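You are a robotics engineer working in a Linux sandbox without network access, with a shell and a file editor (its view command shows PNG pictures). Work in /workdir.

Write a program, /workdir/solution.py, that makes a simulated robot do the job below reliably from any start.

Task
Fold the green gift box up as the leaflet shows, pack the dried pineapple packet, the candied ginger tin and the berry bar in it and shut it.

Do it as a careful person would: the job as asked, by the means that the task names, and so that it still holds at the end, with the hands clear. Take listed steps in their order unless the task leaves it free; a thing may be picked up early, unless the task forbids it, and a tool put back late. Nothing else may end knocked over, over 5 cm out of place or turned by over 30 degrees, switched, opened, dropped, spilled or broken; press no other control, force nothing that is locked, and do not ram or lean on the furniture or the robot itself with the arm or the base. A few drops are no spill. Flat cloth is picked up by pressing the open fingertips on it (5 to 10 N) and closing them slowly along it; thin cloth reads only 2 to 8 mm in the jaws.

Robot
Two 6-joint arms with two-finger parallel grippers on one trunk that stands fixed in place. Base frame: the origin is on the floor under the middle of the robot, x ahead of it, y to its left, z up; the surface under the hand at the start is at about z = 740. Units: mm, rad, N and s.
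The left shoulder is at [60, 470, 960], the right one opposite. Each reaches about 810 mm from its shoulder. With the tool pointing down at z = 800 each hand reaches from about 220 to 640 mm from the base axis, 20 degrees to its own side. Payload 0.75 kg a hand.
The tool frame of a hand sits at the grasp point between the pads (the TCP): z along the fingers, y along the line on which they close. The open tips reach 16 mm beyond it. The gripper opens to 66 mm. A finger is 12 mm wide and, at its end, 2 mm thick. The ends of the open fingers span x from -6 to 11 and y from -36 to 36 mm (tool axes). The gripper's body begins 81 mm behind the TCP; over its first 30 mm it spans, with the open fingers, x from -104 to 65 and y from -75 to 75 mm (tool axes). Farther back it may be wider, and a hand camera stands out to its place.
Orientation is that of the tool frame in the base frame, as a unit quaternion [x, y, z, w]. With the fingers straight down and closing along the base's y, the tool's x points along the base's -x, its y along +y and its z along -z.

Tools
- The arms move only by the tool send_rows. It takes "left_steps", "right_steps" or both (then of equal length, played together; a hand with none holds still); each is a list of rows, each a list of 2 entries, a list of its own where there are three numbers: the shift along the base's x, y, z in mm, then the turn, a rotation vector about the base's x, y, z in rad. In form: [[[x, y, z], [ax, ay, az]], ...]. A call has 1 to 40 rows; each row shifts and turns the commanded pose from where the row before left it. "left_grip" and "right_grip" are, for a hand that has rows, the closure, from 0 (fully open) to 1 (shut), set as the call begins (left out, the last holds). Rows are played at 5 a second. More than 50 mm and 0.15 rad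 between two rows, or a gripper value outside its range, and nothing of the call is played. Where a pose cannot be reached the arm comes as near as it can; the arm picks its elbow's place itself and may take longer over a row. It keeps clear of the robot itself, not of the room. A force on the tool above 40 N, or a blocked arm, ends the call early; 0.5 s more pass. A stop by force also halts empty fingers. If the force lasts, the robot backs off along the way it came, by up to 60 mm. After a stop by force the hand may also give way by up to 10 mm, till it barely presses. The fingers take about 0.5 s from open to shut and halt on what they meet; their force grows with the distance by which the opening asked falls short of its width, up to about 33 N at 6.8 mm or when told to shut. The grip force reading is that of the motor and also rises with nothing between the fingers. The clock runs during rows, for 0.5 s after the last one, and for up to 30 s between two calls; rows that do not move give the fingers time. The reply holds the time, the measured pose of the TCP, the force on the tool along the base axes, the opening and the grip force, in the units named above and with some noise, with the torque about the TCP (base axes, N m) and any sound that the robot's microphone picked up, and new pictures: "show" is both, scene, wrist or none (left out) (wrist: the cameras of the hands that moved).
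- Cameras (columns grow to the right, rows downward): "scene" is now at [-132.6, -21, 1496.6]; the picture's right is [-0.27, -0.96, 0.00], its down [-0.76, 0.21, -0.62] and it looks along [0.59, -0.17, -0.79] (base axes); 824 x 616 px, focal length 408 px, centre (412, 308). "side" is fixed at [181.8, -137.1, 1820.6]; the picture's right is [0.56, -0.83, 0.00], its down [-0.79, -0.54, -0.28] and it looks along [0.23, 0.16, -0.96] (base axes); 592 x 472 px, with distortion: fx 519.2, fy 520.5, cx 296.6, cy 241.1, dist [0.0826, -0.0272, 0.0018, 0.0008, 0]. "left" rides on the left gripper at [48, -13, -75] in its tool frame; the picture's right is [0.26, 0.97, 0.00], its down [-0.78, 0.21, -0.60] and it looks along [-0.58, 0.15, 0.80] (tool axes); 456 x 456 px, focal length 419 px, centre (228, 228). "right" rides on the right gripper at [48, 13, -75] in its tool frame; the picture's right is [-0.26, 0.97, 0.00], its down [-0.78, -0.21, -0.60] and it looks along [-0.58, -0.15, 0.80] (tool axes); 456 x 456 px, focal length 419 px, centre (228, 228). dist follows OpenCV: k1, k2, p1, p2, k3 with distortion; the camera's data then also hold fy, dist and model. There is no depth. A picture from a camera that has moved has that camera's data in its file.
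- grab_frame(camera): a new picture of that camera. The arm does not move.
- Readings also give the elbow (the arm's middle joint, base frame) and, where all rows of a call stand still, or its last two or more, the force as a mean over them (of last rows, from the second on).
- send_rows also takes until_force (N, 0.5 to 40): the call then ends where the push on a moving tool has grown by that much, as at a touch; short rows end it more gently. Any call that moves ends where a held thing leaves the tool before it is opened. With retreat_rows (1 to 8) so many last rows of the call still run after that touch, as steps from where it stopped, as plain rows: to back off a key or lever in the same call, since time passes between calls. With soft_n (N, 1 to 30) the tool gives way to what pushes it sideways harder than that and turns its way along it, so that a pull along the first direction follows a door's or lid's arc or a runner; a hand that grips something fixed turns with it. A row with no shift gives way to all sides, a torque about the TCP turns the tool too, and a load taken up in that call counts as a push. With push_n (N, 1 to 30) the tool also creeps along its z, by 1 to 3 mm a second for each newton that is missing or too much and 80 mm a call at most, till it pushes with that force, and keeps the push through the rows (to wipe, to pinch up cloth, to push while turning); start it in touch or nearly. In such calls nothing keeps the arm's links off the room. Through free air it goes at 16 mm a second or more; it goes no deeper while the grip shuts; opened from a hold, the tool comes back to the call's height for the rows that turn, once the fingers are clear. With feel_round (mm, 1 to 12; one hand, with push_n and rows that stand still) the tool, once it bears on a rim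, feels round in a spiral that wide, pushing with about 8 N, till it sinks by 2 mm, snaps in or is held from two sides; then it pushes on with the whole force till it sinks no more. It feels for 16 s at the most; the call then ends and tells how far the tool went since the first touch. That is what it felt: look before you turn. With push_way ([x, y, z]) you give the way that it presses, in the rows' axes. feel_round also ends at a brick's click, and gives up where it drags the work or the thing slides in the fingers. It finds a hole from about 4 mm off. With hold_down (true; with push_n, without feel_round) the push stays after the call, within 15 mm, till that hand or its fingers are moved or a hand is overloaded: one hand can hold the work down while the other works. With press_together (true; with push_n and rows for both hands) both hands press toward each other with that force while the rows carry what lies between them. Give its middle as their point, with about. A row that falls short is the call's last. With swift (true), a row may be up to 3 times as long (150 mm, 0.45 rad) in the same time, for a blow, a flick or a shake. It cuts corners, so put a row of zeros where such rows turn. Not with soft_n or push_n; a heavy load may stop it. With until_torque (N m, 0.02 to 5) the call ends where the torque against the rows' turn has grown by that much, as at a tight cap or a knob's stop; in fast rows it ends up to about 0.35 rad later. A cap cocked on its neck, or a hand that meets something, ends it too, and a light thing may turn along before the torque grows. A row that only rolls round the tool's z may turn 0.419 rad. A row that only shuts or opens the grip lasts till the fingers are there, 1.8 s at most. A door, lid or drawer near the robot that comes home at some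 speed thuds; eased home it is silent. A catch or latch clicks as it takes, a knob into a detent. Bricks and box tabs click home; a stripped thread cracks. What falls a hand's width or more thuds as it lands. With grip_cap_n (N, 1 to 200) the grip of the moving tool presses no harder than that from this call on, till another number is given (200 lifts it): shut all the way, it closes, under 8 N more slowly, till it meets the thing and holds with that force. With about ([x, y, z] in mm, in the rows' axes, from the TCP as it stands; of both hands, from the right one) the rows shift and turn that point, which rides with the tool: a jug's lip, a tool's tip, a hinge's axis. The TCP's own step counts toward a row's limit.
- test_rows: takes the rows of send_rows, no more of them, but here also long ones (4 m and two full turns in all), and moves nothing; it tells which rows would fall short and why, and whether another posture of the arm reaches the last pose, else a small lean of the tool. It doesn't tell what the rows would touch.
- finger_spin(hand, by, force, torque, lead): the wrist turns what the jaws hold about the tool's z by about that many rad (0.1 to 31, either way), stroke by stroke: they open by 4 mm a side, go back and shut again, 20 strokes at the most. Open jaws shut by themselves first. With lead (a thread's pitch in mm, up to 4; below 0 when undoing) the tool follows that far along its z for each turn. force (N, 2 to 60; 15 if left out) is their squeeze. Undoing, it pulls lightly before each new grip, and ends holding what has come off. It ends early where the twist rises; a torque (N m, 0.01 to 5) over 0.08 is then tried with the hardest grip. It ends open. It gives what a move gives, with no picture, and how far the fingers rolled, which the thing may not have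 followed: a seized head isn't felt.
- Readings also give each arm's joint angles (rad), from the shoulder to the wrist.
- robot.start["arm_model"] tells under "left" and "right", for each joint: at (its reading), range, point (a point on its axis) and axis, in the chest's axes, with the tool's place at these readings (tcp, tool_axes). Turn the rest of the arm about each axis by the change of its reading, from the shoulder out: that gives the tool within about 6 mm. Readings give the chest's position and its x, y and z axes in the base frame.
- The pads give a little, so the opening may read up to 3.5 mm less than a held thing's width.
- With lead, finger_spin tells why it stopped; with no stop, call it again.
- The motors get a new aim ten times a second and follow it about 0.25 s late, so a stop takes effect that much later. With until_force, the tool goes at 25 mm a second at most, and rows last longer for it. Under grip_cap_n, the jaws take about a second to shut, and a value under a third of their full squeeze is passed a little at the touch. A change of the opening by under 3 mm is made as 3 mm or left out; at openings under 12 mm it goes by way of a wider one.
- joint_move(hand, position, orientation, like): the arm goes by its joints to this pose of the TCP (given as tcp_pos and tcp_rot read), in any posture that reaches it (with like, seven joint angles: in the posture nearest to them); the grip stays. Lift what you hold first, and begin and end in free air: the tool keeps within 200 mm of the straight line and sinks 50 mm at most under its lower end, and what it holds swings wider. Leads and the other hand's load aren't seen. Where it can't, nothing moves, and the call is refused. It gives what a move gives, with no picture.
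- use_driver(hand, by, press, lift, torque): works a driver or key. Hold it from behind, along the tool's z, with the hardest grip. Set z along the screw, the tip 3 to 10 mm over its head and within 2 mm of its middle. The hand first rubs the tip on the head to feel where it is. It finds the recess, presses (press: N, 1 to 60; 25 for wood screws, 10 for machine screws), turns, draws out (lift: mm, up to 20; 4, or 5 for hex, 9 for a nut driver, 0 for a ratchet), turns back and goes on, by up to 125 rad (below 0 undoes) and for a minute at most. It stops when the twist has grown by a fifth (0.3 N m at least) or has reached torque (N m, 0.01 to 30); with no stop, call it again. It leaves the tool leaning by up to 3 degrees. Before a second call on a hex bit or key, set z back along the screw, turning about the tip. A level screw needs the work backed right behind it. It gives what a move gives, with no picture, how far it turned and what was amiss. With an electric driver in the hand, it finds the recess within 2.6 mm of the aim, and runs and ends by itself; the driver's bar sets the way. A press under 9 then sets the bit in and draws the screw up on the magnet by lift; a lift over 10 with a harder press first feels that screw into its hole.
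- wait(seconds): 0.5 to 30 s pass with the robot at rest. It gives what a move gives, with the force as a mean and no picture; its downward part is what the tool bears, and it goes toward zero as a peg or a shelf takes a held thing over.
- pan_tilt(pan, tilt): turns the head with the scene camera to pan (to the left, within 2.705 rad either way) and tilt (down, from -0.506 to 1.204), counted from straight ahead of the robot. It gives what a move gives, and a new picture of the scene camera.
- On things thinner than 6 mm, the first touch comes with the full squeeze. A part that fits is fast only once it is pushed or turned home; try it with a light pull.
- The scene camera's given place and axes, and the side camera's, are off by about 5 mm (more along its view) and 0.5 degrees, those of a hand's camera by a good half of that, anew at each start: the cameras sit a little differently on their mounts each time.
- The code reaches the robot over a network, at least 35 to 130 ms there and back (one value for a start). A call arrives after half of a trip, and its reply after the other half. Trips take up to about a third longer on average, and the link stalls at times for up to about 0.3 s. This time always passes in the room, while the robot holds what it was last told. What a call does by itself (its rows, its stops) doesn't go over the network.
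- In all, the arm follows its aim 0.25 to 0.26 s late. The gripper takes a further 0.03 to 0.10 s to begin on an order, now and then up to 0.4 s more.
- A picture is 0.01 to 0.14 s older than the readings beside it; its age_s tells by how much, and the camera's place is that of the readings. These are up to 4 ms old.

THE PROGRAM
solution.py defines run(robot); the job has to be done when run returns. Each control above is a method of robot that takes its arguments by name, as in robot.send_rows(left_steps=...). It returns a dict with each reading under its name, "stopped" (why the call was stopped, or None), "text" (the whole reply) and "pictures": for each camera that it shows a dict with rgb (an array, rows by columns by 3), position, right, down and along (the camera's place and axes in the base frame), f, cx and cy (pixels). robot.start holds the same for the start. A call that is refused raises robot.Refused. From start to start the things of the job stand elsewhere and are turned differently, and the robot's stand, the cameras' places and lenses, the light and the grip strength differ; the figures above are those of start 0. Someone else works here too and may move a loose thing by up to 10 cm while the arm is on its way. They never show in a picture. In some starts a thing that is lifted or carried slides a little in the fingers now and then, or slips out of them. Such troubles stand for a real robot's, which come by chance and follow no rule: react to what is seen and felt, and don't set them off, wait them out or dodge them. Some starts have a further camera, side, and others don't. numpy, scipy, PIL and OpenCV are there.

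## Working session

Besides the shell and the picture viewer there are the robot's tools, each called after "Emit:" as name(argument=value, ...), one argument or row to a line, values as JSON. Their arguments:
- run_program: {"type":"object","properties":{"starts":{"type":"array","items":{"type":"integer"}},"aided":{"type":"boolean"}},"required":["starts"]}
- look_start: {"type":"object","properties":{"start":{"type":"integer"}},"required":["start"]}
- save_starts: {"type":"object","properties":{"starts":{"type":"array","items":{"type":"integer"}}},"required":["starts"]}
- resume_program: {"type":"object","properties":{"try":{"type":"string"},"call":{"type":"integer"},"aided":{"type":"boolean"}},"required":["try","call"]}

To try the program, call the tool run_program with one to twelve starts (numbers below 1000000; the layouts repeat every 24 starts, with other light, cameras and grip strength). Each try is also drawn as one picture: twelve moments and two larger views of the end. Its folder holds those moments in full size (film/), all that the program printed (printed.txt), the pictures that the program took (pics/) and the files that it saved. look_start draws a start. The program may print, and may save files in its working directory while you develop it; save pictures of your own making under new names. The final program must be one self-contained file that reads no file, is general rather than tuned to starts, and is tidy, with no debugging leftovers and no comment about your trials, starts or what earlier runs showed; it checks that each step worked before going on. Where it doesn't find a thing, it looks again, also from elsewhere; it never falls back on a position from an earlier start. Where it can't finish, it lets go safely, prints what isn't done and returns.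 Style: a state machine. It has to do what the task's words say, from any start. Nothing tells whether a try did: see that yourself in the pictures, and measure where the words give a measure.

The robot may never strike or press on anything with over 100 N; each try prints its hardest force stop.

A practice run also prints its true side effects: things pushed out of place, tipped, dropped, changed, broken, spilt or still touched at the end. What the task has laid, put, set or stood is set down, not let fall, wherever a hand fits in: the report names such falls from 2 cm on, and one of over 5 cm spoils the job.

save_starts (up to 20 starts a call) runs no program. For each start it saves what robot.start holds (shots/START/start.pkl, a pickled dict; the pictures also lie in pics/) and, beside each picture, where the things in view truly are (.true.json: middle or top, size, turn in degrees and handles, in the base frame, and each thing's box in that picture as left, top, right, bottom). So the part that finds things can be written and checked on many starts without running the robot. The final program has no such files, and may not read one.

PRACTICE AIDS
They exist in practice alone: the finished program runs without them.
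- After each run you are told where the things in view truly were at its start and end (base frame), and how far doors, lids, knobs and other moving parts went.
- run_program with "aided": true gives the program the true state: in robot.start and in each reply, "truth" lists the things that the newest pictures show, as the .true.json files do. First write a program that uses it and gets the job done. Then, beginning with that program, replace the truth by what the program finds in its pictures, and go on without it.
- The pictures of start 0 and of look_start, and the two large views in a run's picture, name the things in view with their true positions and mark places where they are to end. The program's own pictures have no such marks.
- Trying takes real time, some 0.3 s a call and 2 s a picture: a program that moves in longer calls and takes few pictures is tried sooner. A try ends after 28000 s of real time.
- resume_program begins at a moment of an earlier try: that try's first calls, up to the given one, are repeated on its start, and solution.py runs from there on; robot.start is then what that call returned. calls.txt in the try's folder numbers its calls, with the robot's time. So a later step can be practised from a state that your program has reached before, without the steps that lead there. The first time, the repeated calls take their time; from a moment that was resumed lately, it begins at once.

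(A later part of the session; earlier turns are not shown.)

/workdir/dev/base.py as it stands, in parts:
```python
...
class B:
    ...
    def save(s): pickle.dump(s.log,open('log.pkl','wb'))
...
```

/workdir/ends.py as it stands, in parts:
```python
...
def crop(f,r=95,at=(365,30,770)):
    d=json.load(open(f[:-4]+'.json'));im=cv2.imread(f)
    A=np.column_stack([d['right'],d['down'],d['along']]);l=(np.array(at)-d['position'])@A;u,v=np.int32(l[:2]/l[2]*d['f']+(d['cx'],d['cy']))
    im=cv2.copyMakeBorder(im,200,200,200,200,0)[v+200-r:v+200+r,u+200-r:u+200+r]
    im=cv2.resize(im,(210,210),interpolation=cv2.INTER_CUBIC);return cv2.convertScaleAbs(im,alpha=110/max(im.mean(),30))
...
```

View /workdir/v/ends.png

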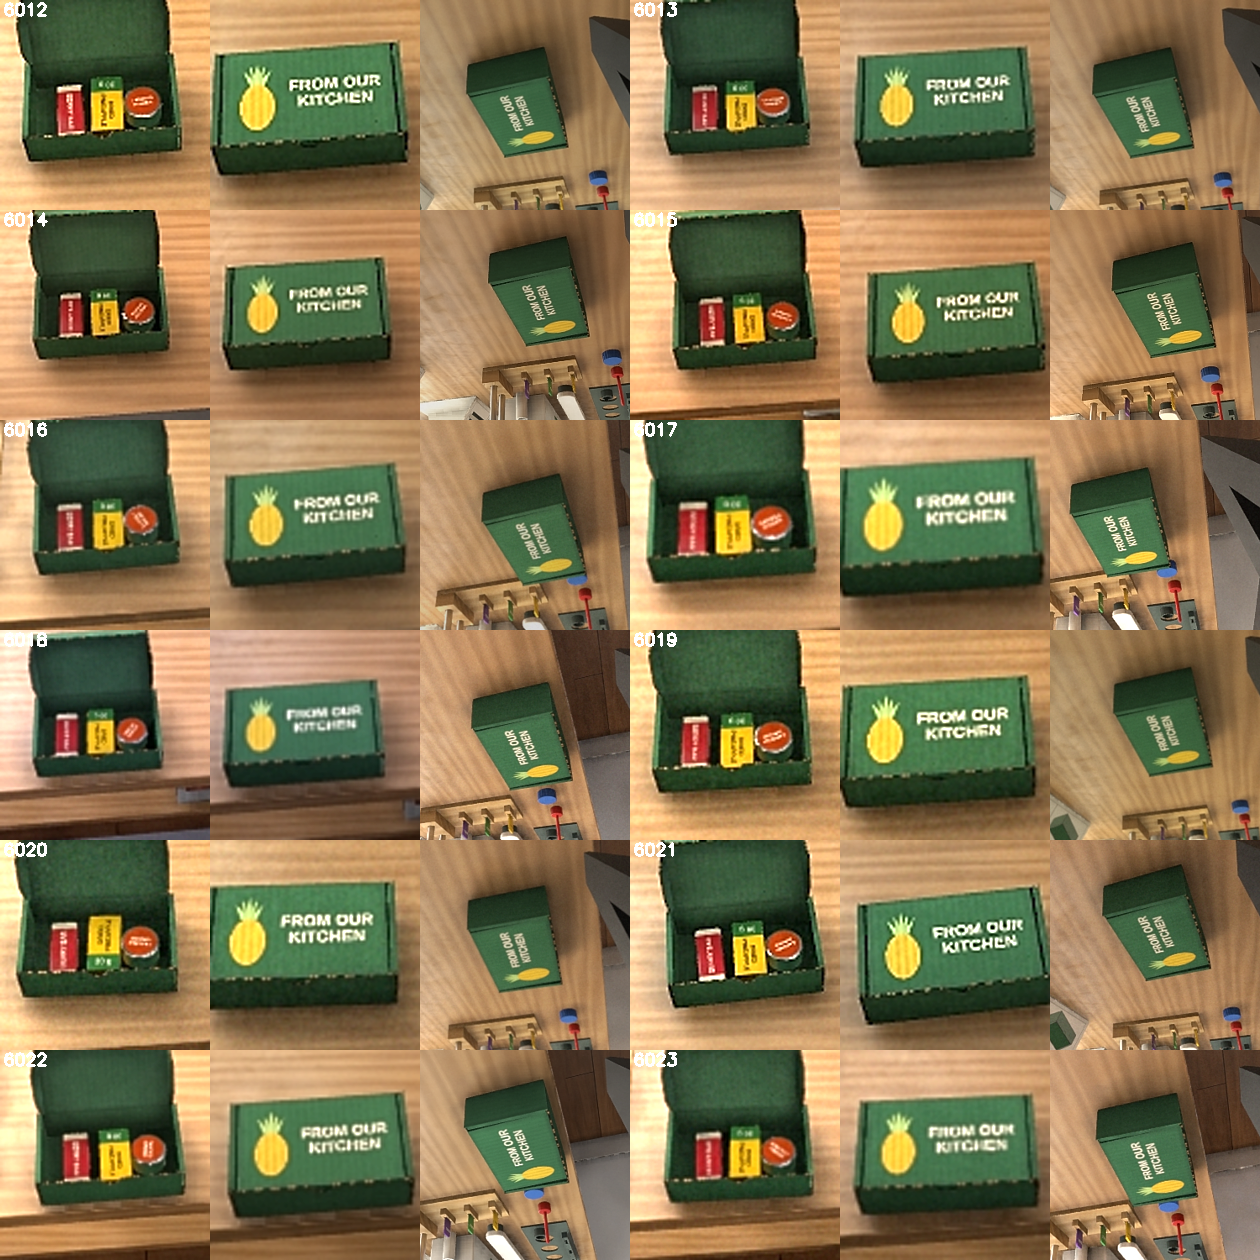

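```bash
cd /workdir && head -c 1500 runs/106_start6023/calls.txt; echo; wc runs/106_start6023/calls.txt; grep -n -i "stop" runs/106_start6023/calls.txt | cut -c1-300; ls runs/106_start6023/film runs/106_start6023/pics | head -150; cat src/47_fold.py
```

```text
1 0.8 s joint_move
2 1.8 s joint_move
3 6.3 s send_rows
4 10.0 s send_rows
5 11.2 s pan_tilt
6 19.6 s send_rows
7 23.8 s send_rows
8 27.1 s send_rows
9 32.4 s send_rows
10 32.6 s grab_frame
11 36.3 s send_rows
12 39.8 s send_rows
13 43.9 s send_rows
14 44.1 s grab_frame
15 47.9 s send_rows
16 53.6 s send_rows
17 54.8 s pan_tilt
18 59.5 s send_rows
19 66.8 s send_rows
20 70.6 s send_rows
21 74.7 s send_rows
22 74.9 s grab_frame
23 78.6 s send_rows
24 83.1 s send_rows
25 90.2 s send_rows
26 90.4 s grab_frame
27 95.4 s send_rows
28 101.1 s send_rows
29 102.3 s pan_tilt
30 107.1 s send_rows
31 109.7 s send_rows
32 112.6 s send_rows
33 114.0 s send_rows
34 116.3 s send_rows
35 120.3 s send_rows
36 123.7 s send_rows
37 130.0 s send_rows
38 131.2 s pan_tilt
39 137.6 s send_rows
40 143.2 s send_rows
41 144.5 s send_rows
42 145.7 s send_rows
43 145.8 s grab_frame
44 147.9 s send_rows
45 149.1 s send_rows
46 150.4 s send_rows
47 153.8 s send_rows
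48 155.5 s send_rows
49 162.1 s send_rows
50 162.2 s grab_frame
51 163.8 s send_rows
52 166.2 s send_rows
53 167.9 s send_rows
54 169.5 s send_rows
55 172.8 s send_rows
56 176.1 s send_rows
57 177.2 s pan_tilt
58 183.2 s send_rows
59 183.3 s grab_frame
60 185.6 s send_rows
61 189.1 s send_rows
62 190.8 s send_rows
63 195.9 s send_rows
64 197.0 s pan_tilt
65 205.5 s send_rows
66 205.7 s grab_frame
67 207.9 s send_rows
68 212.3 s send_rows
69 212.4 s grab_frame
70 214.7 s send_rows
71 218.9 s send_rows
72 220.6 s send_rows
73 222.3 s send_rows
7
  747  2988 16760 runs/106_start6023/calls.txt
runs/106_start6023/film:
00_0s.png
01_212s.png
02_501s.png
03_838s.png
04_1033s.png
05_1186s.png
06_1334s.png
07_1469s.png
08_1533s.png
09_1653s.png
10_1757s.png
11_1829s.png

runs/106_start6023/pics:
000_left.json
000_left.png
000_right.json
000_right.png
000_scene.json
000_scene.png
000_side.json
000_side.png
006_scene.json
006_scene.png
007_left.json
007_left.png
009_left.json
009_left.png
010_left.json
010_left.png
012_left.json
012_left.png
014_scene.json
014_scene.png
015_left.json
015_left.png
016_left.json
016_left.png
018_left.json
018_left.png
019_scene.json
019_scene.png
020_left.json
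020_left.png
023_scene.json
023_scene.png
024_right.json
024_right.png
025_right.json
025_right.png
027_right.json
027_right.png
028_right.json
028_right.png
030_scene.json
030_scene.png
031_right.json
031_right.png
032_right.json
032_right.png
034_right.json
034_right.png
036_scene.json
036_scene.png
037_right.json
037_right.png
040_scene.json
040_scene.png
041_left.json
041_left.png
042_left.json
042_left.png
044_left.json
044_left.png
046_left.json
046_left.png
048_left.json
048_left.png
049_left.json
049_left.png
052_scene.json
052_scene.png
053_left.json
053_left.png
058_left.json
058_left.png
067_left.json
067_left.png
072_left.json
072_left.png
075_scene.json
075_scene.png
077_scene.json
077_scene.png
083_scene.json
083_scene.png
085_scene.json
085_scene.png
088_scene.json
088_scene.png
096_scene.json
096_scene.png
097_left.json
097_left.png
098_left.json
098_left.png
099_left.json
099_left.png
101_left.json
101_left.png
102_scene.json
102_scene.png
103_left.json
103_left.png
104_left.json
104_left.png
105_left.json
105_left.png
107_scene.json
107_scene.png
108_left.json
108_left.png
110_scene.json
110_scene.png
111_right.json
111_right.png
112_right.json
112_right.png
113_right.json
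113_right.png
115_right.json
115_right.png
116_scene.json
116_scene.png
117_right.json
117_right.png
118_right.json
118_right.png
119_right.json
119_right.png
120_scene.json
120_scene.png
121_right.json
121_right.png
123_scene.json
123_scene.png
126_scene.json
126_scene.png
127_left.json


# ---------------------------------------------------------------- folding the tray

WING = "right wing"
WING_PINCH = (114, 138, (-1, 0), 23, 1)


class Folder(Aligner):
    """The steps that turn the flat blank into an open tray."""

    def hold_lid(self, shapes, hands):
        self.hold_down(LEFT, [(-45, 150), (-55, 125), (-60, 80)], 14, shapes, hands)

    def scoop_wing(self, push=8.0, gap=30):
        """Lift the lid's wing off the table: one finger presses against its edge and takes it up by friction."""
        box, R = self.box.bent({WING: 0}), self.box.tool(0, 86, 90)
        inward = box.way(-1, 0)
        beside = R[:, 1] * np.sign(R[:, 1] @ inward) * gap / 2
        edge = box.point(119.2, 160, 0, WING)
        tip = np.r_[(edge + beside)[:2], TABLE + tip_drop(R, gap)]
        start = tip - 5 * inward
        self.hold_lid([self.box], self.swept(RIGHT, [(start, R), (start + box.way(-40, 0, 45), R)], gap))
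        self.reach(RIGHT, start + 22 * UP, R, gap)
        self.slide(RIGHT, start + 3 * UP)
        self.settle(RIGHT, 1.5)
        self.stroke(RIGHT, [(start, R, -UP * force) for force in (0, 2, 4)])
        tip[2] = self.arms[RIGHT].tip()[2]
        self.stroke(RIGHT, [(tip, R, inward * push * t - (4 + 3 * t) * UP) for t in np.linspace(0, 1, 5)], rest=2)
        steps = [(tip, R, inward * push - force * UP) for force in (5, 3, 1.5)]
        for angle in range(0, 58, 3):
            shape = box.bent({WING: angle})
            load = inward * np.interp(angle, (21, 57), (push, 3)) + min(angle / 15, 1) * shape.way(0, 0, 1, WING)
            steps.append((shape.point(119.2, 160, 0, WING) + tip - edge, R, load))
        self.stroke(RIGHT, steps)
        self.stroke(RIGHT, unloaded([(steps[-1][0] + 5 * UP, R), (steps[-1][0] + 22 * UP - 15 * inward, R)]))
        self.lift_off(LEFT)
        self.box = box.bent({WING: 30})

    def sweep(self, panel, x, y, R, face, upto, hold, gap=0):
        """Fold a flap that already stands off the table, pushing its free edge (x, y) with the side of the fingers.

        At the angle face the flap lies along that side; from there on the fingertips push behind it."""
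        def pose(angle, off=0.0):
            flap = self.box.bent({panel: max(angle, face)})
            edge = self.box.bent({panel: angle}).point(x, y, 0, panel)
            tip = edge - flap.way(*(12 * vec(*PANELS[panel][2])), 2.5 + off, panel)
            return np.r_[tip[:2], max(tip[2], TABLE + 3.5 + tip_drop(R, gap))], R

        def push(angle):
            return np.interp(angle, (upto - 20, upto), (2, 4)) * self.box.bent({panel: max(angle, face - 30)}).way(0, 0, 1, panel)

        first = self.box.angles[panel]
        angles = np.linspace(first, upto, 2 + int(abs(upto - first) / 9))
        hold(self.box.bending({panel: upto}), self.swept(RIGHT, [pose(angle) for angle in angles], gap))
        self.reach(RIGHT, *pose(first, 7), gap)
        self.stroke(RIGHT, [(*pose(first), ZERO)] + [(*pose(angle), push(angle)) for angle in angles])
        self.dwell()
        self.stroke(RIGHT, unloaded([pose(angle, 3) for angle in np.linspace(upto, upto / 2, 7)[1:]] + [pose(upto / 2, 14)]))
        self.lift_off(LEFT)
        self.box = self.box.bent({panel: 0.57 * upto})

    def raise_wing(self):
        self.sweep(WING, 119.2, 160, self.box.tool(0, 60, 90), 84, 112, self.hold_lid)

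    def crease_front(self):
        """Hold the front wall down and lift all the rest by the wing, so that the wall stands off the table afterwards."""
        start = self.box.bent({"front": 0}, "front")
        up = start.bending({"front": 56, "lid": -39}, step=4)
        self.hold_down(LEFT, [(-25, -66), (-50, -66), (-50, -74)], 15, up,
                       self.swept(RIGHT, [shape.pinch(WING, *WING_PINCH) for shape in up], 10))
        self.take(RIGHT, self.box.pinch(WING, *WING_PINCH), 36)
        self.follow(RIGHT, WING, WING_PINCH, up, 1.5 * UP)
        self.dwell(3)
        self.lift_off(LEFT, 12)
        self.slide(LEFT, self.now(LEFT)[0] + start.way(-20, -50, 50))
        self.follow(RIGHT, WING, WING_PINCH, up[-1].bending({"front": 0, "lid": 0, "back": 21}, step=4))
        self.leave(RIGHT, 40)
        self.box = self.box.bent({"front": 30, "back": 0})

    def raise_back(self):
        """Fold the back wall in by the wing; the lid bends back and stays level, out of the way.

        The jaws can start the lid's crease only through a nearly flat wing, so they turn it flat on the way."""
        keys = (35, -4, 50), (70, -8, 15), (100, -50, 15), (122, -97, 35), (157, -146, 50)
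        up = self.box.bending(*[{"back": back, "lid": lid, WING: wing} for back, lid, wing in keys
                                if back > self.box.angles["back"] and lid < self.box.angles["lid"]])
        down = up[-1].bending({"back": 110, "lid": -103}, {"back": 92, "lid": -86, WING: 108}, step=9)
        self.hold_down(LEFT, [(-25, -10), (-50, -20), (-65, -25)], 14, up,
                       self.swept(RIGHT, [shape.pinch(WING, *WING_PINCH) for shape in up], 10))
        self.take(RIGHT, self.box.pinch(WING, *WING_PINCH), 36)
        self.stroke(RIGHT, [(*shape.pinch(WING, *WING_PINCH), np.interp(shape.angles["back"], (0, 150), (1, 3))
                             * shape.way(0, 0, 1, "back")) for shape in up[1:]])
        self.dwell(12)
        self.follow(RIGHT, WING, WING_PINCH, down)
        self.leave(RIGHT, 40)
        self.lift_off(LEFT)
        self.box = self.box.bent({"back": 73, "lid": -78, WING: 58})

    def raise_front(self):
        """Fold the front wall in with both open fingers, the hand leaning toward the robot as far as there is room."""
        arm, behind = self.arms[RIGHT], self.box.point(0, -101, -12, "front")
        for elevation in (72, 76, 80, 88):
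            q = arm.solve(*at_tip(behind, self.box.tool(-90, elevation)))
            if q is not None and arm.headroom(q) > 12:
                break
        self.sweep("front", 0, -101, self.box.tool(-90, elevation), 162 - elevation, 155, lambda shapes, hands:
                   self.hold_down(LEFT, [(-55, 24), (-75, 24), (-110, 20), (-160, 20)], 13, shapes, hands), 62)

    def shift_by_front(self):
        """Slide the box by its front wall to where both hands can work on its sides."""
        shapes = self.box.sliding(self.stage("walls"))
        pinch = self.best_pinch(RIGHT, "front", [(x, -101, (a, 1), 16, flip) for x in (35, 55) for a in (0, -0.25)
                                                 for flip in (1, -1)], shapes)
        self.take(RIGHT, self.box.pinch("front", *pinch), 28)
        self.follow(RIGHT, "front", pinch, shapes)
        self.settle(RIGHT)
        self.leave(RIGHT)

    def fold_ear(self, name, wall):
        """Pinch an ear from above and twist it round its crease, well past square."""
        panel, g, end = f"{name} {wall} ear", SIGN[name], 1 if wall == "back" else -1
        upright = self.box.bent({wall: 90})
        inward = upright.bending({panel: 152})
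        back = inward[-1].bending({panel: 94}, step=9)
        pinch = self.best_pinch(name, panel, [(118 * g, 90 * end, (-a * g, -end), 12, flip)
                                              for a in (0.17, 0.05, 0.3) for flip in (1, -1)], [self.box] + inward + back)
        self.hold_down(OTHER[name], [(-160 * g, 0), (-115 * g, 0)], 10, [self.box],
                       self.swept(name, [shape.pinch(panel, *pinch) for shape in inward], 24))
        self.take(name, self.box.pinch(panel, *pinch), 28)
        angle = self.box.angles[wall]
        self.follow(name, panel, pinch, inward, -UP)
        self.dwell()
        self.follow(name, panel, pinch, back, -UP)
        self.leave(name)
        self.lift_off(OTHER[name])
        self.box = self.box.bent({wall: angle, panel: 90})

    def crease_side(self, name):
        """Roll the box over on its side wall, so that the wall stands off the table afterwards."""
        g, outer = SIGN[name], name + " outer"
        up = self.box.bent({outer: 0}, outer).bending({outer: 50}, step=6)
        down = up[::-1] + up[0].bending({"front": 93}, step=2)
        pinch = self.best_pinch(name, "front", [(x * g, -101, (a * g, 1), 20, flip) for x in (35, 50) for a in (0.27, 0.1)
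                                                for flip in (1, -1)], up + down)
        self.take(name, self.box.pinch("front", *pinch), 32)
        self.follow(name, "front", pinch, up, -2 * UP)
        self.dwell(3)
        self.follow(name, "front", pinch, down, -2 * UP)
        self.leave(name)
        self.box = self.box.bent({outer: 24})

    def astride(self, name, x, z, lean, gap):
        """Pose of jaws across a side wall, the inner finger's end at (x, z), the hand leaning outward."""
        g = SIGN[name]
        R = rot(self.box.way(1, 0) * np.interp(lean, (7, 25), (20, 4)) * DEG) @ self.box.tool(90 - 90 * g, 90 - lean, 90 * g)
        return self.box.point(g * x, 0, z) + R[:, 1] * np.sign(R[:, 1] @ self.box.way(g, 0)) * gap / 2, R

    def outer_finger_at(self, name, x, z, lean, gap):
        """The same with the outer finger's end at (x, z)."""
        return self.astride(name, x - gap * np.cos(lean * DEG), z + gap * np.sin(lean * DEG), lean, gap)

    def behind_wall(self, name, angle, off=0):
        """Pose of the shut fingers behind the far end of a flat side wall."""
        z = max(10, 104 * np.sin(angle * DEG) - np.interp(angle, (20, 90), (18, 27)))
        return self.astride(name, 85.2 + 104 * np.cos(angle * DEG) + off, z, np.interp(angle, (20, 90), (32, 25)), 0)

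    def cramped(self, name):
        """Whether something tall stands where the hand has to be to get behind a low side wall."""
        goals = self.joints(name, [self.behind_wall(name, self.box.angles[name + " outer"], off) for off in (17, 0)])
        return goals is None or min(self.arms[name].clearance(q, 0, self.things())[0] for q in goals) < 12

    def lift_wall(self, name):
        """Bend a low side wall up with the outer of the open fingers, which keeps the hand high and near the box."""
        def pose(angle, off=0):
            x, z = vec(83 + off, -20) + 104 * rz(angle * DEG)[:2, 0]
            return self.outer_finger_at(name, x, max(z, 10), 14, 60)

        first = self.box.angles[name + " outer"]
        self.reach(name, *pose(first, 16), 60)
        self.stroke(name, unloaded([pose(first, 6)]) + [(*pose(angle), self.box.way(-1.5 * SIGN[name], 0))
                                                        for angle in np.linspace(first, 86, 9)])
        self.dwell()
        self.stroke(name, unloaded([pose(angle, 3) for angle in (76, 66, 56)] + [pose(46, 14), backed(pose(46, 14), 45)]))
        self.box = self.box.bent({name + " outer": 46})

    def roll_wall(self, name):
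        """Push a side wall up and roll its inner wall over the ears, ending astride of both."""
        g, outer, top, inner = SIGN[name], name + " outer", name + " top", name + " inner"
        rolled = self.box.angles[top] + self.box.angles[inner] > 45
        if not rolled and self.box.angles[outer] < 40 and self.cramped(name):
            self.lift_wall(name)
        first, gap = self.box.angles[outer], 44 if rolled else 32

        def behind(angle, off=0):
            """A wall that is partly rolled already is pushed by the outer finger, lower down."""
            if not rolled:
                return self.behind_wall(name, angle, off)
            x, z = vec(87.5 + off, 0) + 38 * rz(angle * DEG)[:2, 0]
            return self.outer_finger_at(name, x, z, np.interp(angle, (50, 90), (45, 25)), gap)

        self.reach(name, *behind(first, 32 if rolled else 17), gap * rolled)
        self.stroke(name, unloaded([behind(first, 8)])
                    + [(*behind(angle), self.box.way(-1.5 * g, 0)) for angle in np.linspace(first, 90, 10)])
        if not rolled:
            steps = []
            for shape in self.box.bent({outer: 90, top: 0, inner: 0}).bending({top: 45, inner: 45}, step=8)[1:]:
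                x, _, z = self.box.local(shape.point(g * 162, 0, -1, inner))
                steps.append((*self.astride(name, abs(x), z, 25, gap), 3 * shape.way(0, 0, 1, inner)))
            self.stroke(name, steps, gap)
        self.stroke(name, [(*self.astride(name, 91 - gap - 3 * t, 52 - 24 * t, 25 - 18 * t, gap), -3 * UP)
                           for t in np.linspace(0, 1, 6)])
        self.box = self.box.bent({outer: 90, top: 100, inner: 36})

    def squeeze_wall(self, name, lean):
        """Narrow the jaws on a rolled wall by steps, the outer finger staying where it is. The tabs snap along the floor."""
        for gap, z, own_lean in ((33, 24, 3), (25, 22, 0), (18, 20, lean), (12, 20, lean), (8, 21, lean), (8, 22, 0)):
            for _ in range(3):
                with contextlib.suppress(Stopped):
                    self.stroke(name, [(*self.astride(name, 86.5 - gap, z, own_lean, gap), -2 * UP)], gap, rest=2)
                    break

    def lock_wall(self, name, clicks):
        """Wipe the inner wall down between the jaws, harder each time, until its tabs add to the clicks heard so far."""
        for squeeze, push in ((12, 15), (17, 20), (22, 25)):
            self.grip(name, 0, rest=6, grip_cap_n=squeeze)
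            self.stroke(name, [(*self.astride(name, 79.5, z, 0, 7), -push * share * UP)
                               for z, share in ((22, 0.4), (21, 0.85), (18, 1), (15, 1), (13, 1))], rest=3)
            self.stroke(name, unloaded([(self.arms[name].tip(), self.now(name)[1])]))
            if self.clicks > clicks:
                return
            self.grip(name, 13, grip_cap_n=200)
            self.stroke(name, unloaded([self.astride(name, 74.5, z, 0, 13) for z in (18, 25)]))

    def fold_side(self, name):
        """Fold a side wall over its ears until it hangs inside; the other hand steadies the box."""
        other, g, clicks = OTHER[name], SIGN[name], self.clicks
        first, ear = self.box.angles[other + " outer"] < 60, other + " back ear"

        def lean_back(*angles):
            self.follow(other, ear, pinch, [self.box.bent({"back": angle, ear: 90}) for angle in angles], -4 * UP)

        if first:
            pinch = self.best_pinch(other, ear, [(-108 * g, 96, (slant * g, -1), 16, -g) for slant in (-0.15, 0, 0.12, 0.25, 0.35)],
                                    [self.box.bent({"back": angle}) for angle in (self.box.angles["back"], 91)])
            self.take(other, self.box.pinch(ear, *pinch), 28)
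            lean_back(81, 86, 86)
            self.roll_wall(name)
            lean_back(90.5, 90.5)
        else:
            self.hold_wall(other, 20, 0)
            self.roll_wall(name)
            self.leave(other, 50)
            self.park(other)
        self.squeeze_wall(name, 0 if first else -6)
        self.lock_wall(name, clicks)
        self.leave(name, 55, 24 if self.clicks > clicks else OPEN)
        if first:
            self.leave(other, 50)
        self.box = self.box.bent({name + " top": 88, name + " inner": 92})

    def press_side(self, name):
        """Press on a folded side wall until its tabs click into the floor."""
        g = SIGN[name]
        R = rot(self.box.way(1, 0) * 10 * DEG) @ self.box.tool(90 - 90 * g, 90, 0)
        tip = self.box.point(g * 82, 0, 51.5)
        self.reach(name, tip + 15 * UP, R, 0)
        self.confirm_box()
        self.settle(name)
        self.stroke(name, [(tip, R, -UP * force) for force in (0, 4, 8, 12, 14)], rest=3)
        self.lift_off(name)

    def on_wall(self, box, name, lean, y, z=31):
        g = SIGN[name]
        return box.point(g * 82.6, y, z), rot(box.way(1, 0) * lean * DEG) @ box.tool(90 - 90 * g, 90, 90 * g)

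    def hold_wall(self, name, *pinch):
        """Pinch a finished side wall from above, the hand leaning toward the robot."""
        pose = self.on_wall(self.box, name, *pinch)
        self.take(name, pose, 38, 6.5)
        self.stroke(name, [(*pose, -4 * UP)])

    def shift_by_wall(self, stage):
        """Slide the finished tray by a side wall to the place for a stage."""
        shapes = self.box.sliding(self.stage(stage))
        card = self.box.surface(("front", "lid", "tuck", "left wing", "right wing"))
        for part in (shapes, shapes[:1 + len(shapes) // 2], shapes[:4]):
            for name, pinch in itertools.product((RIGHT, LEFT), ((15, -5), (0, -5), (30, -5), (-15, -5), (45, -12, 39))):
                poses = [self.on_wall(shape, name, *pinch) for shape in part]
                goals = self.joints(name, [backed(poses[0], 38)] + poses + [backed(poses[-1], 45)])
                if goals and min(min(self.arms[name].clearance(q, 24, card)) for q in goals[:2]) > 4:
                    self.hold_wall(name, *pinch)
                    self.stroke(name, unloaded(poses))
                    self.box = part[-1]
                    self.settle(name)
                    return self.leave(name, 45)
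        raise Failed("the box is out of reach")
```

```bash
cd /workdir && ls runs/106_start6023/pics | grep png | tr '\n' ' ' | cut -c1-6000; echo; cat runs/106_start6023/pics/096_scene.json; cat src/50_job.py
```

```text
000_left.png 000_right.png 000_scene.png 000_side.png 006_scene.png 007_left.png 009_left.png 010_left.png 012_left.png 014_scene.png 015_left.png 016_left.png 018_left.png 019_scene.png 020_left.png 023_scene.png 024_right.png 025_right.png 027_right.png 028_right.png 030_scene.png 031_right.png 032_right.png 034_right.png 036_scene.png 037_right.png 040_scene.png 041_left.png 042_left.png 044_left.png 046_left.png 048_left.png 049_left.png 052_scene.png 053_left.png 058_left.png 067_left.png 072_left.png 075_scene.png 077_scene.png 083_scene.png 085_scene.png 088_scene.png 096_scene.png 097_left.png 098_left.png 099_left.png 101_left.png 102_scene.png 103_left.png 104_left.png 105_left.png 107_scene.png 108_left.png 110_scene.png 111_right.png 112_right.png 113_right.png 115_right.png 116_scene.png 117_right.png 118_right.png 119_right.png 120_scene.png 121_right.png 123_scene.png 126_scene.png 127_left.png 128_right.png 130_scene.png 148_scene.png 149_left.png 150_right.png 152_scene.png 167_scene.png 168_left.png 169_right.png 171_scene.png 185_scene.png 186_left.png 187_right.png 189_scene.png 192_scene.png 211_scene.png 212_left.png 213_right.png 215_scene.png 218_scene.png 235_scene.png 236_left.png 237_right.png 239_scene.png 251_scene.png 252_left.png 253_right.png 255_scene.png 269_scene.png 270_left.png 271_right.png 273_scene.png 276_scene.png 293_scene.png 294_left.png 295_right.png 297_scene.png 300_scene.png 315_scene.png 316_left.png 317_right.png 319_scene.png 322_scene.png 337_scene.png 338_left.png 339_right.png 341_scene.png 344_scene.png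 359_scene.png 360_left.png 361_right.png 363_scene.png 375_scene.png 376_left.png 377_right.png 379_scene.png 411_scene.png 412_left.png 413_right.png 415_scene.png 428_scene.png 429_left.png 430_right.png 432_scene.png 469_scene.png 470_left.png 471_right.png 473_scene.png 485_scene.png 486_left.png 487_right.png 489_scene.png 523_scene.png 524_left.png 525_right.png 527_scene.png 539_scene.png 540_left.png 541_right.png 542_left.png 545_left.png 552_scene.png 553_left.png 564_scene.png 565_left.png 566_right.png 567_left.png 569_left.png 573_left.png 579_scene.png 580_left.png 590_scene.png 591_left.png 592_right.png 593_left.png 595_left.png 597_left.png 604_scene.png 605_left.png 616_scene.png 617_left.png 618_right.png 619_left.png 621_scene.png 622_left.png 623_right.png 625_scene.png 640_scene.png 641_left.png 642_right.png 644_scene.png 659_scene.png 660_left.png 661_right.png 663_scene.png 670_scene.png 686_scene.png 687_left.png 688_right.png 690_scene.png 696_scene.png 714_scene.png 715_left.png 716_right.png 718_scene.png 725_scene.png 743_scene.png 744_left.png 745_right.png 747_scene.png 776_scene.png 777_left.png 778_right.png 780_scene.png 781_left.png 782_right.png 

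{"position": [-130.7, -6.6, 1495.7], "right": [-0.0857, -0.9963, 0.0], "down": [-0.7923, 0.0681, -0.6064], "along": [0.6041, -0.052, -0.7952], "f": 351.5, "cx": 412.0, "cy": 308.0, "age_s": 0.031}

# ---------------------------------------------------------------- the state machine

class Job(Closer):
    """Each state looks at the work, then either does one step and stays, or passes on to the state it returns."""

    VISITS = 20  # to one state, before the job is given up

    def astray(self, stage, distance, turn):
        """Whether the box is off its place for a stage. After failed steps less is allowed, and in the end more."""
        miss, share = self.stage(stage) - self.box.place, (1, 0.4, 0.16, 3)[self.failures % 4]
        return np.linalg.norm(miss[:2]) > distance * share or abs(wrap(miss[2])) > turn * share * DEG

    def survey(self):
        """find the box, the goods and what else stands on the table"""
        for name in HANDS:
            self.synchronise(name)
        self.park(*HANDS)
        scene = self.see_blank()
        matches = {name: find_good(scene, name, (450, 50), 330) for name in GOODS}
        self.goods = {name: place for name, (score, place) in matches.items() if score > GOOD_SCORE}
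        self.bench = Bench(scene, self.box.place, self.goods)
        self.map_bench(itertools.chain(self.calibrate_arm(LEFT), self.calibrate_arm(RIGHT)))
        self.map_bench([self.view_from_above(LEFT, spot) for spot in ((340, 330), (480, 330), (400, 170))])
        for name in GOODS:
            self.see_good(name)
        self.bench.goods = dict(self.goods)
        self.bench.update()
        return self.align

    def align_step(self):
        """Clear the way or drag the blank on. Tells whether there was anything to do."""
        legs = self.route() if self.astray("flat", 12, 3) else []
        if self.make_room([place for leg in legs for place in leg] or [self.box.place]):
            return True
        if legs:
            self.drag_blank(legs[0])
        return bool(legs)

    def align(self):
        """bring the flat box to the work place"""
        self.find_unsure()
        self.park(*HANDS)
        self.see_blank()
        if self.align_step():
            return self.align
        for name in HANDS:
            self.calibrate_arm(name)
        return self.front_and_back

    def front_and_back(self):
        """fold the front and back walls up"""
        angles = self.look()
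        if angles["front"] > 72 and angles["back"] > 62:
            return self.ears
        if angles["back"] < 40 and self.astray("flat", 25, 8):
            self.align_step()
        elif angles["back"] > 62:
            self.raise_front()
        elif angles[WING] < 17:
            self.scoop_wing()
        elif angles[WING] < 48:
            self.raise_wing()
        elif angles["front"] < 15:
            self.crease_front()
        else:
            self.raise_back()
        return self.front_and_back

    def next_ear(self):
        """The first ear that is not folded in yet."""
        ears = [(name, wall) for name in (RIGHT, LEFT) for wall in ("back", "front")]
        return next((ear for ear in ears if self.box.angles["%s %s ear" % ear] < 74), None)

    def ears(self):
        """fold the four ears in"""
        self.look()
        if self.astray("walls", 22, 7):
            self.shift_by_front()
        elif self.next_ear():
            self.fold_ear(*self.next_ear())
        else:
            return self.sides
        return self.ears

    def stands(self, name):
        """Whether a side wall stays rolled over by itself."""
        angles = self.box.angles
        return angles[name + " outer"] > 78 and angles[name + " top"] + angles[name + " inner"] > 150

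    def sides(self):
        """fold the side walls over the ears"""
        angles = self.look()
        self.locked &= {name for name in HANDS if self.stands(name)}
        name = next((name for name in (RIGHT, LEFT) if name not in self.locked), None)
        if name is None:
            return self.fill
        clicks = self.clicks
        if self.stands(name):
            self.press_side(name)
            self.locked.add(name)
        elif self.astray("walls", 22, 7):
            self.shift_by_front()
        elif angles[name + " outer"] < 14:
            self.crease_side(name)
        else:
            self.fold_side(name)
        if self.clicks > clicks:
            self.locked.add(name)
        return self.sides

    def fill(self):
        """pack the goods"""
        self.look()
        self.see_packed()
        self.find_unsure()
        self.park(LEFT)
        if len(self.packed) == len(GOODS) and not self.misplaced():
            return self.lid
        if self.astray("fill", 20, 8):
            self.shift_by_wall("fill")
        elif self.misplaced():
            self.reseat(self.misplaced())
        else:
            self.pack(in_order(self.goods)[0])
        return self.fill

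    def lid(self):
        """fold the lid's flaps and shut the box"""
        angles = self.look()
        if angles["lid"] > 87:
            return self.finish
        if angles["lid"] > 55:
            self.press_lid()
        elif self.astray("lid", *((14, 6) if angles["tuck"] < 50 else (25, 9))):
            self.shift_by_wall("lid")
        elif angles["lid"] < -30:
            self.raise_lid()
        elif angles["right wing"] < 79:
            self.fold_wing(RIGHT)
        elif angles["left wing"] < 79:
            self.fold_wing(LEFT)
        elif angles["tuck"] < 50:
            self.fold_tuck()
        else:
            self.shut_lid()
        return self.lid

    def finish(self):
        """see that the box stays shut"""
        self.dwell()
        angles = self.look()
        if angles["lid"] < 86:
            return self.lid
        if min(angles["left wing"], angles["right wing"], angles["tuck"]) < 70:
            print("Not done: a flap of the lid seems to be outside")
        else:
            print("Done: the box is folded, packed and shut")
        return None

    def free_hands(self):
        """Set down what is being carried, let go of the card and draw both hands back."""
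        if self.in_hand:
            self.put_back()
        for name in HANDS:
            with contextlib.suppress(Failed):
                if self.arms[name].tip()[2] < TABLE + 200:
                    gap = self.arms[name].gap
                    self.leave(name, 45, (gap > 0.35) * (OPEN if len(self.locked) < 2 else max(gap, 22)))

    def run(self):
        state, visits, told = self.survey, collections.Counter(), set()
        while state is not None and visits[state] < self.VISITS:
            visits[state] += 1
            try:
                state, self.failures = state(), 0
            except Exception as trouble:
                if str(trouble) not in told:
                    print(f"Trouble while trying to {state.__doc__}: {trouble}")
                told.add(str(trouble))
                self.failures += 1
                    self.free_hands()
        if state is not None:
                self.park(*HANDS)
            print("Not done: could not", state.__doc__)
```

View /workdir/runs/106_start6023/film.png

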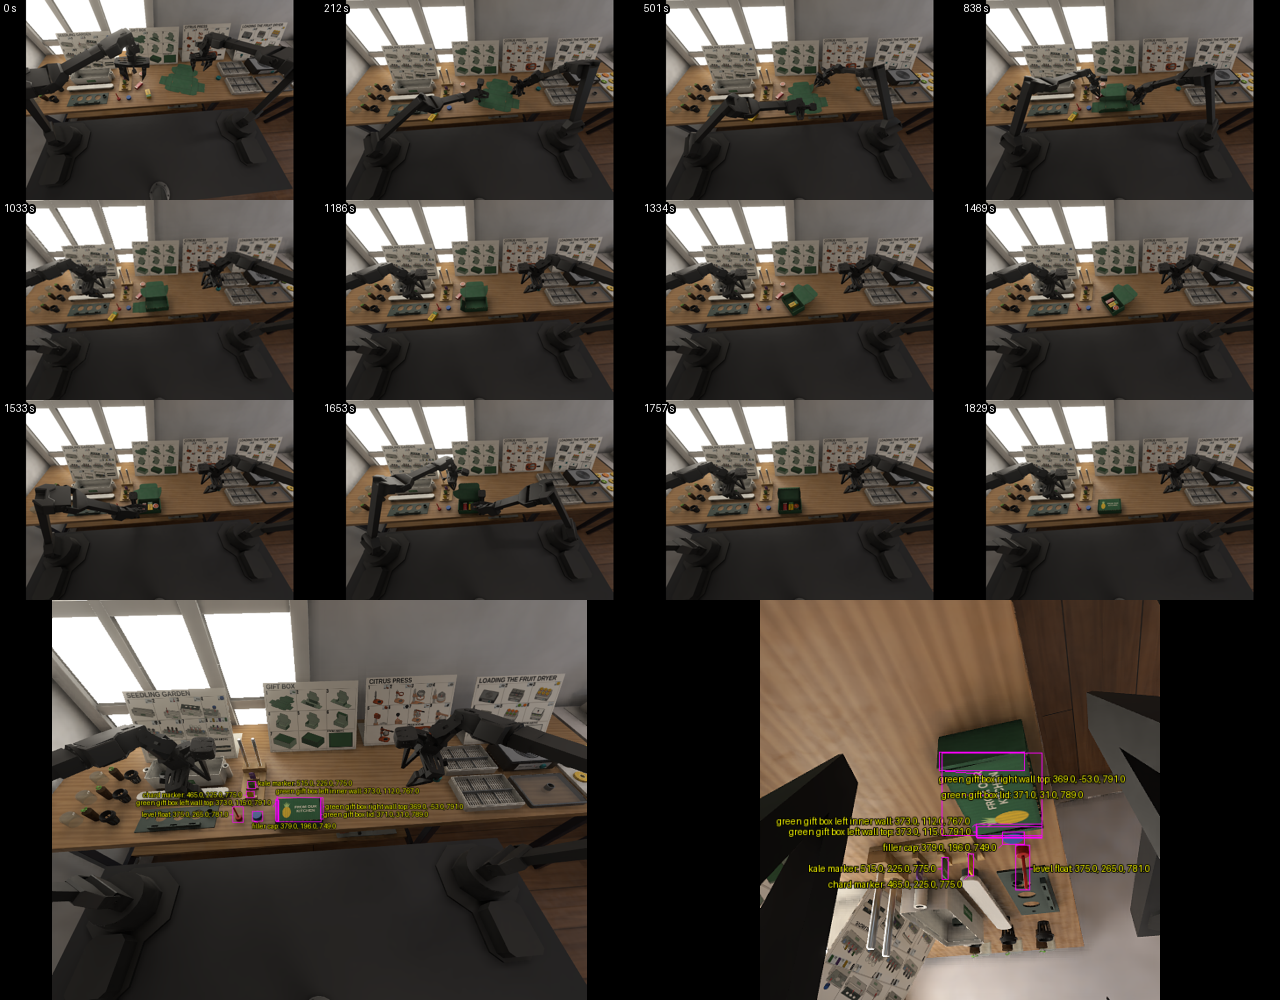

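```bash
cd /workdir && python3 - <<'E'
from PIL import Image, ImageDraw
d='runs/106_start6023/pics/'
ns=[363,379,415,432,473,489,527,539]
W=Image.new('RGB',(4*400,3*340))
for i,n in enumerate(ns):
    im=Image.open(d+f'{n:03d}_scene.png').crop((290,230,490,400)).resize((400,340),Image.LANCZOS)
    ImageDraw.Draw(im).text((3,3),str(n),fill='white')
    W.paste(im,((i%4)*400,(i//4)*340))
for i,n in enumerate([429,470,486,524]):
    im=Image.open(d+f'{n:03d}_left.png').resize((340,340),Image.LANCZOS)
    ImageDraw.Draw(im).text((3,3),str(n),fill='white')
    W.paste(im,(i*400,680))
W.save('v/s.png')
E
sed -n 355,510p runs/106_start6023/calls.txt | tr '\n' '|'
```

```text
355 996.7 s send_rows|356 998.0 s send_rows|357 999.2 s send_rows|358 1000.5 s send_rows|359 1002.2 s send_rows|360 1003.5 s send_rows|361 1005.1 s send_rows|362 1006.6 s send_rows|363 1007.9 s send_rows|364 1010.0 s send_rows|365 1012.2 s send_rows|366 1013.3 s send_rows|367 1014.4 s send_rows|368 1016.0 s send_rows|369 1017.5 s send_rows|370 1018.5 s send_rows|371 1020.2 s send_rows|372 1021.6 s send_rows|373 1026.6 s send_rows|374 1031.5 s send_rows|375 1033.4 s send_rows|376 1035.1 s send_rows|377 1035.2 s grab_frame|378 1035.7 s grab_frame|379 1036.0 s grab_frame|380 1044.8 s send_rows|381 1045.0 s grab_frame|382 1046.9 s send_rows|383 1048.1 s send_rows|384 1049.4 s send_rows|385 1051.0 s send_rows|386 1053.9 s send_rows|387 1057.5 s wait|388 1061.0 s send_rows|389 1062.0 s send_rows|390 1063.5 s send_rows|391 1064.8 s send_rows|392 1070.9 s send_rows|393 1072.5 s send_rows|394 1072.8 s grab_frame|395 1073.2 s grab_frame|396 1073.6 s grab_frame|397 1081.5 s send_rows|398 1081.6 s grab_frame|399 1083.5 s send_rows|400 1084.8 s send_rows|401 1086.2 s send_rows|402 1087.5 s send_rows|403 1089.1 s send_rows|404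 1090.2 s send_rows|405 1094.5 s send_rows|406 1097.4 s send_rows|407 1103.0 s wait|408 1104.9 s send_rows|409 1107.6 s send_rows|410 1110.7 s send_rows|411 1112.7 s send_rows|412 1114.8 s send_rows|413 1115.9 s send_rows|414 1117.6 s send_rows|415 1119.0 s send_rows|416 1123.9 s send_rows|417 1125.2 s send_rows|418 1126.4 s send_rows|419 1127.7 s send_rows|420 1128.9 s send_rows|421 1130.1 s send_rows|422 1131.6 s send_rows|423 1133.8 s send_rows|424 1135.9 s send_rows|425 1136.8 s joint_move|426 1137.7 s joint_move|427 1138.7 s send_rows|428 1140.2 s send_rows|429 1141.5 s send_rows|430 1146.2 s send_rows|431 1147.5 s send_rows|432 1149.4 s send_rows|433 1151.2 s send_rows|434 1151.3 s grab_frame|435 1151.8 s grab_frame|436 1152.0 s grab_frame|437 1163.3 s send_rows|438 1163.5 s grab_frame|439 1165.2 s send_rows|440 1166.8 s send_rows|441 1169.1 s send_rows|442 1170.3 s send_rows|443 1171.6 s send_rows|444 1172.8 s send_rows|445 1173.9 s send_rows|446 1175.6 s send_rows|447 1176.8 s send_rows|448 1183.8 s send_rows|449 1185.5 s send_rows|450 1185.6 s grab_frame|451 1186.1 s grab_frame|452 1186.3 s grab_frame|453 1195.4 s send_rows|454 1195.6 s grab_frame|455 1197.4 s send_rows|456 1198.7 s send_rows|457 1200.3 s send_rows|458 1201.4 s send_rows|459 1205.9 s send_rows|460 1209.0 s send_rows|461 1211.0 s send_rows|462 1212.1 s send_rows|463 1213.8 s send_rows|464 1215.2 s send_rows|465 1220.1 s send_rows|466 1221.4 s send_rows|467 1222.7 s send_rows|468 1223.9 s send_rows|469 1225.4 s send_rows|470 1226.2 s joint_move|471 1227.1 s joint_move|472 1228.4 s send_rows|473 1229.9 s send_rows|474 1230.8 s joint_move|475 1231.7 s joint_move|476 1232.9 s send_rows|477 1234.2 s send_rows|478 1236.3 s send_rows|479 1238.5 s send_rows|480 1239.5 s send_rows|481 1240.6 s send_rows|482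 1242.2 s send_rows|483 1243.7 s send_rows|484 1248.4 s send_rows|485 1249.7 s send_rows|486 1251.4 s send_rows|487 1253.1 s send_rows|488 1253.3 s grab_frame|489 1253.8 s grab_frame|490 1254.0 s grab_frame|491 1261.6 s send_rows|492 1261.7 s grab_frame|493 1263.6 s send_rows|494 1264.8 s send_rows|495 1266.5 s send_rows|496 1267.6 s send_rows|497 1272.2 s send_rows|498 1273.5 s send_rows|499 1274.5 s send_rows|500 1276.2 s send_rows|501 1277.4 s send_rows|502 1284.0 s send_rows|503 1285.7 s send_rows|504 1285.8 s grab_frame|505 1286.3 s grab_frame|506 1286.7 s grab_frame|507 1292.2 s send_rows|508 1295.8 s send_rows|509 1297.0 s send_rows|510 1297.2 s grab_frame|
```

View /workdir/v/s.png

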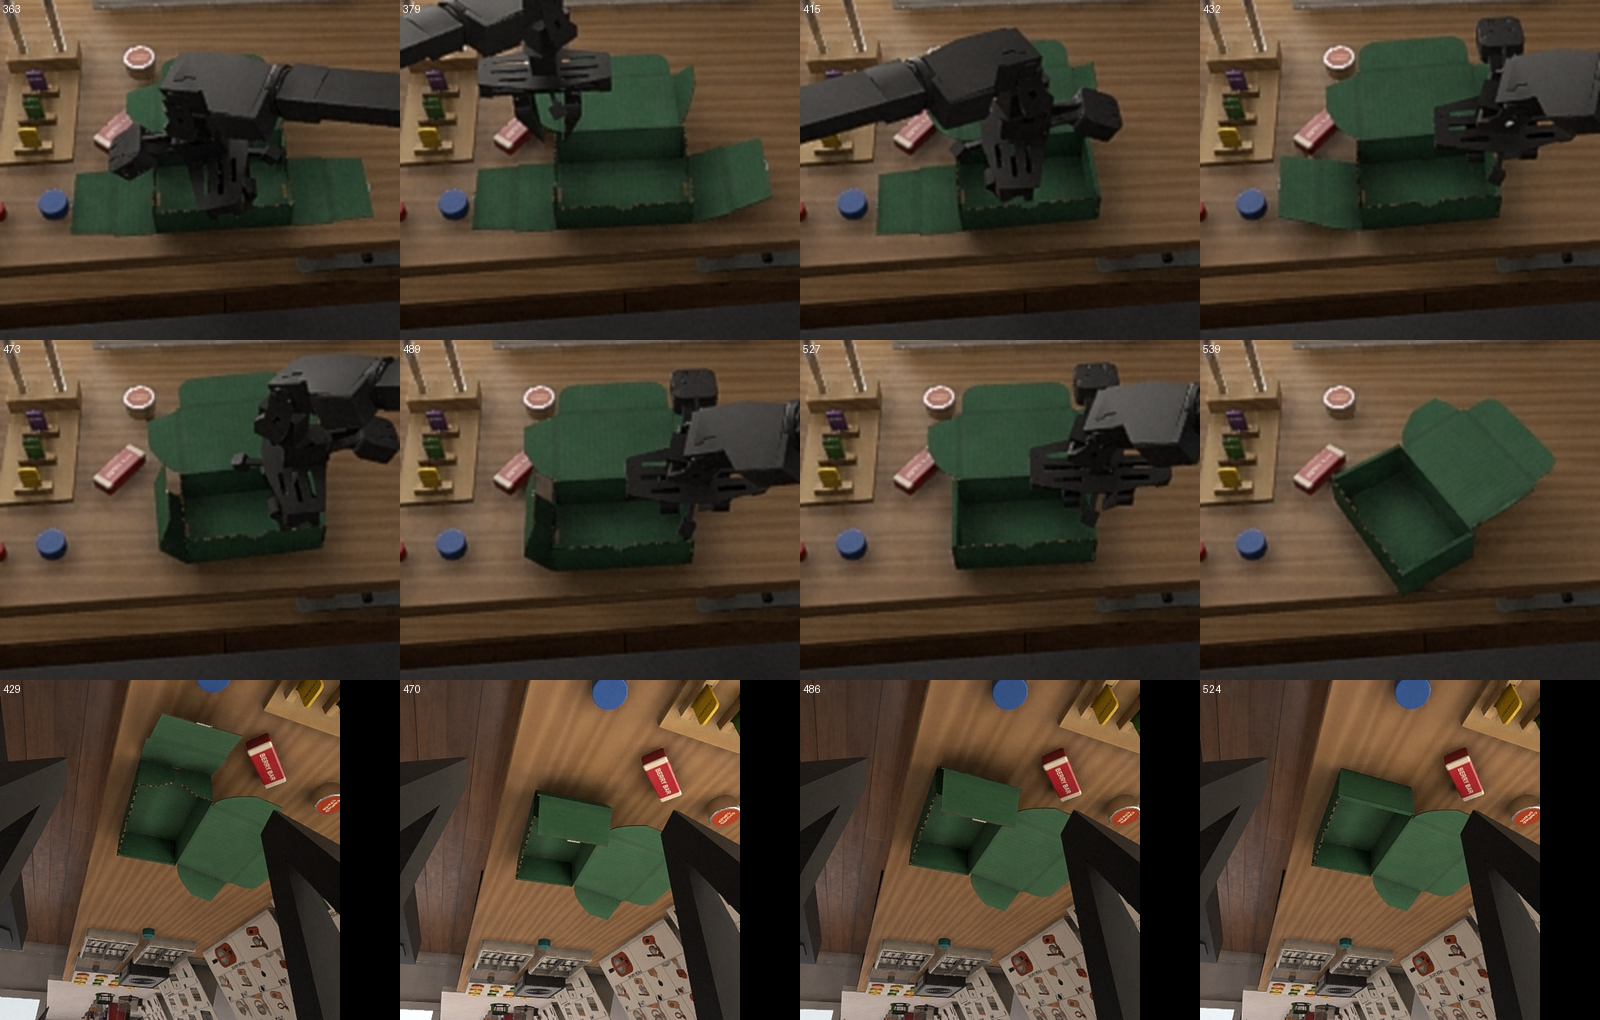

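```bash
cd /workdir && cat > solution.py <<'E'
def run(robot):
    s = robot.start
    print(s.get("text"))
    for cam in ("scene", "side", "left", "right"):
        r = robot.grab_frame(camera=cam)
    r = robot.grab_frame(camera="scene")
    for t in r.get("truth", []):
        if "box" in str(t.get("name", "")):
            print(t)
    print(r["text"])
E
```

```text
(no output)
```

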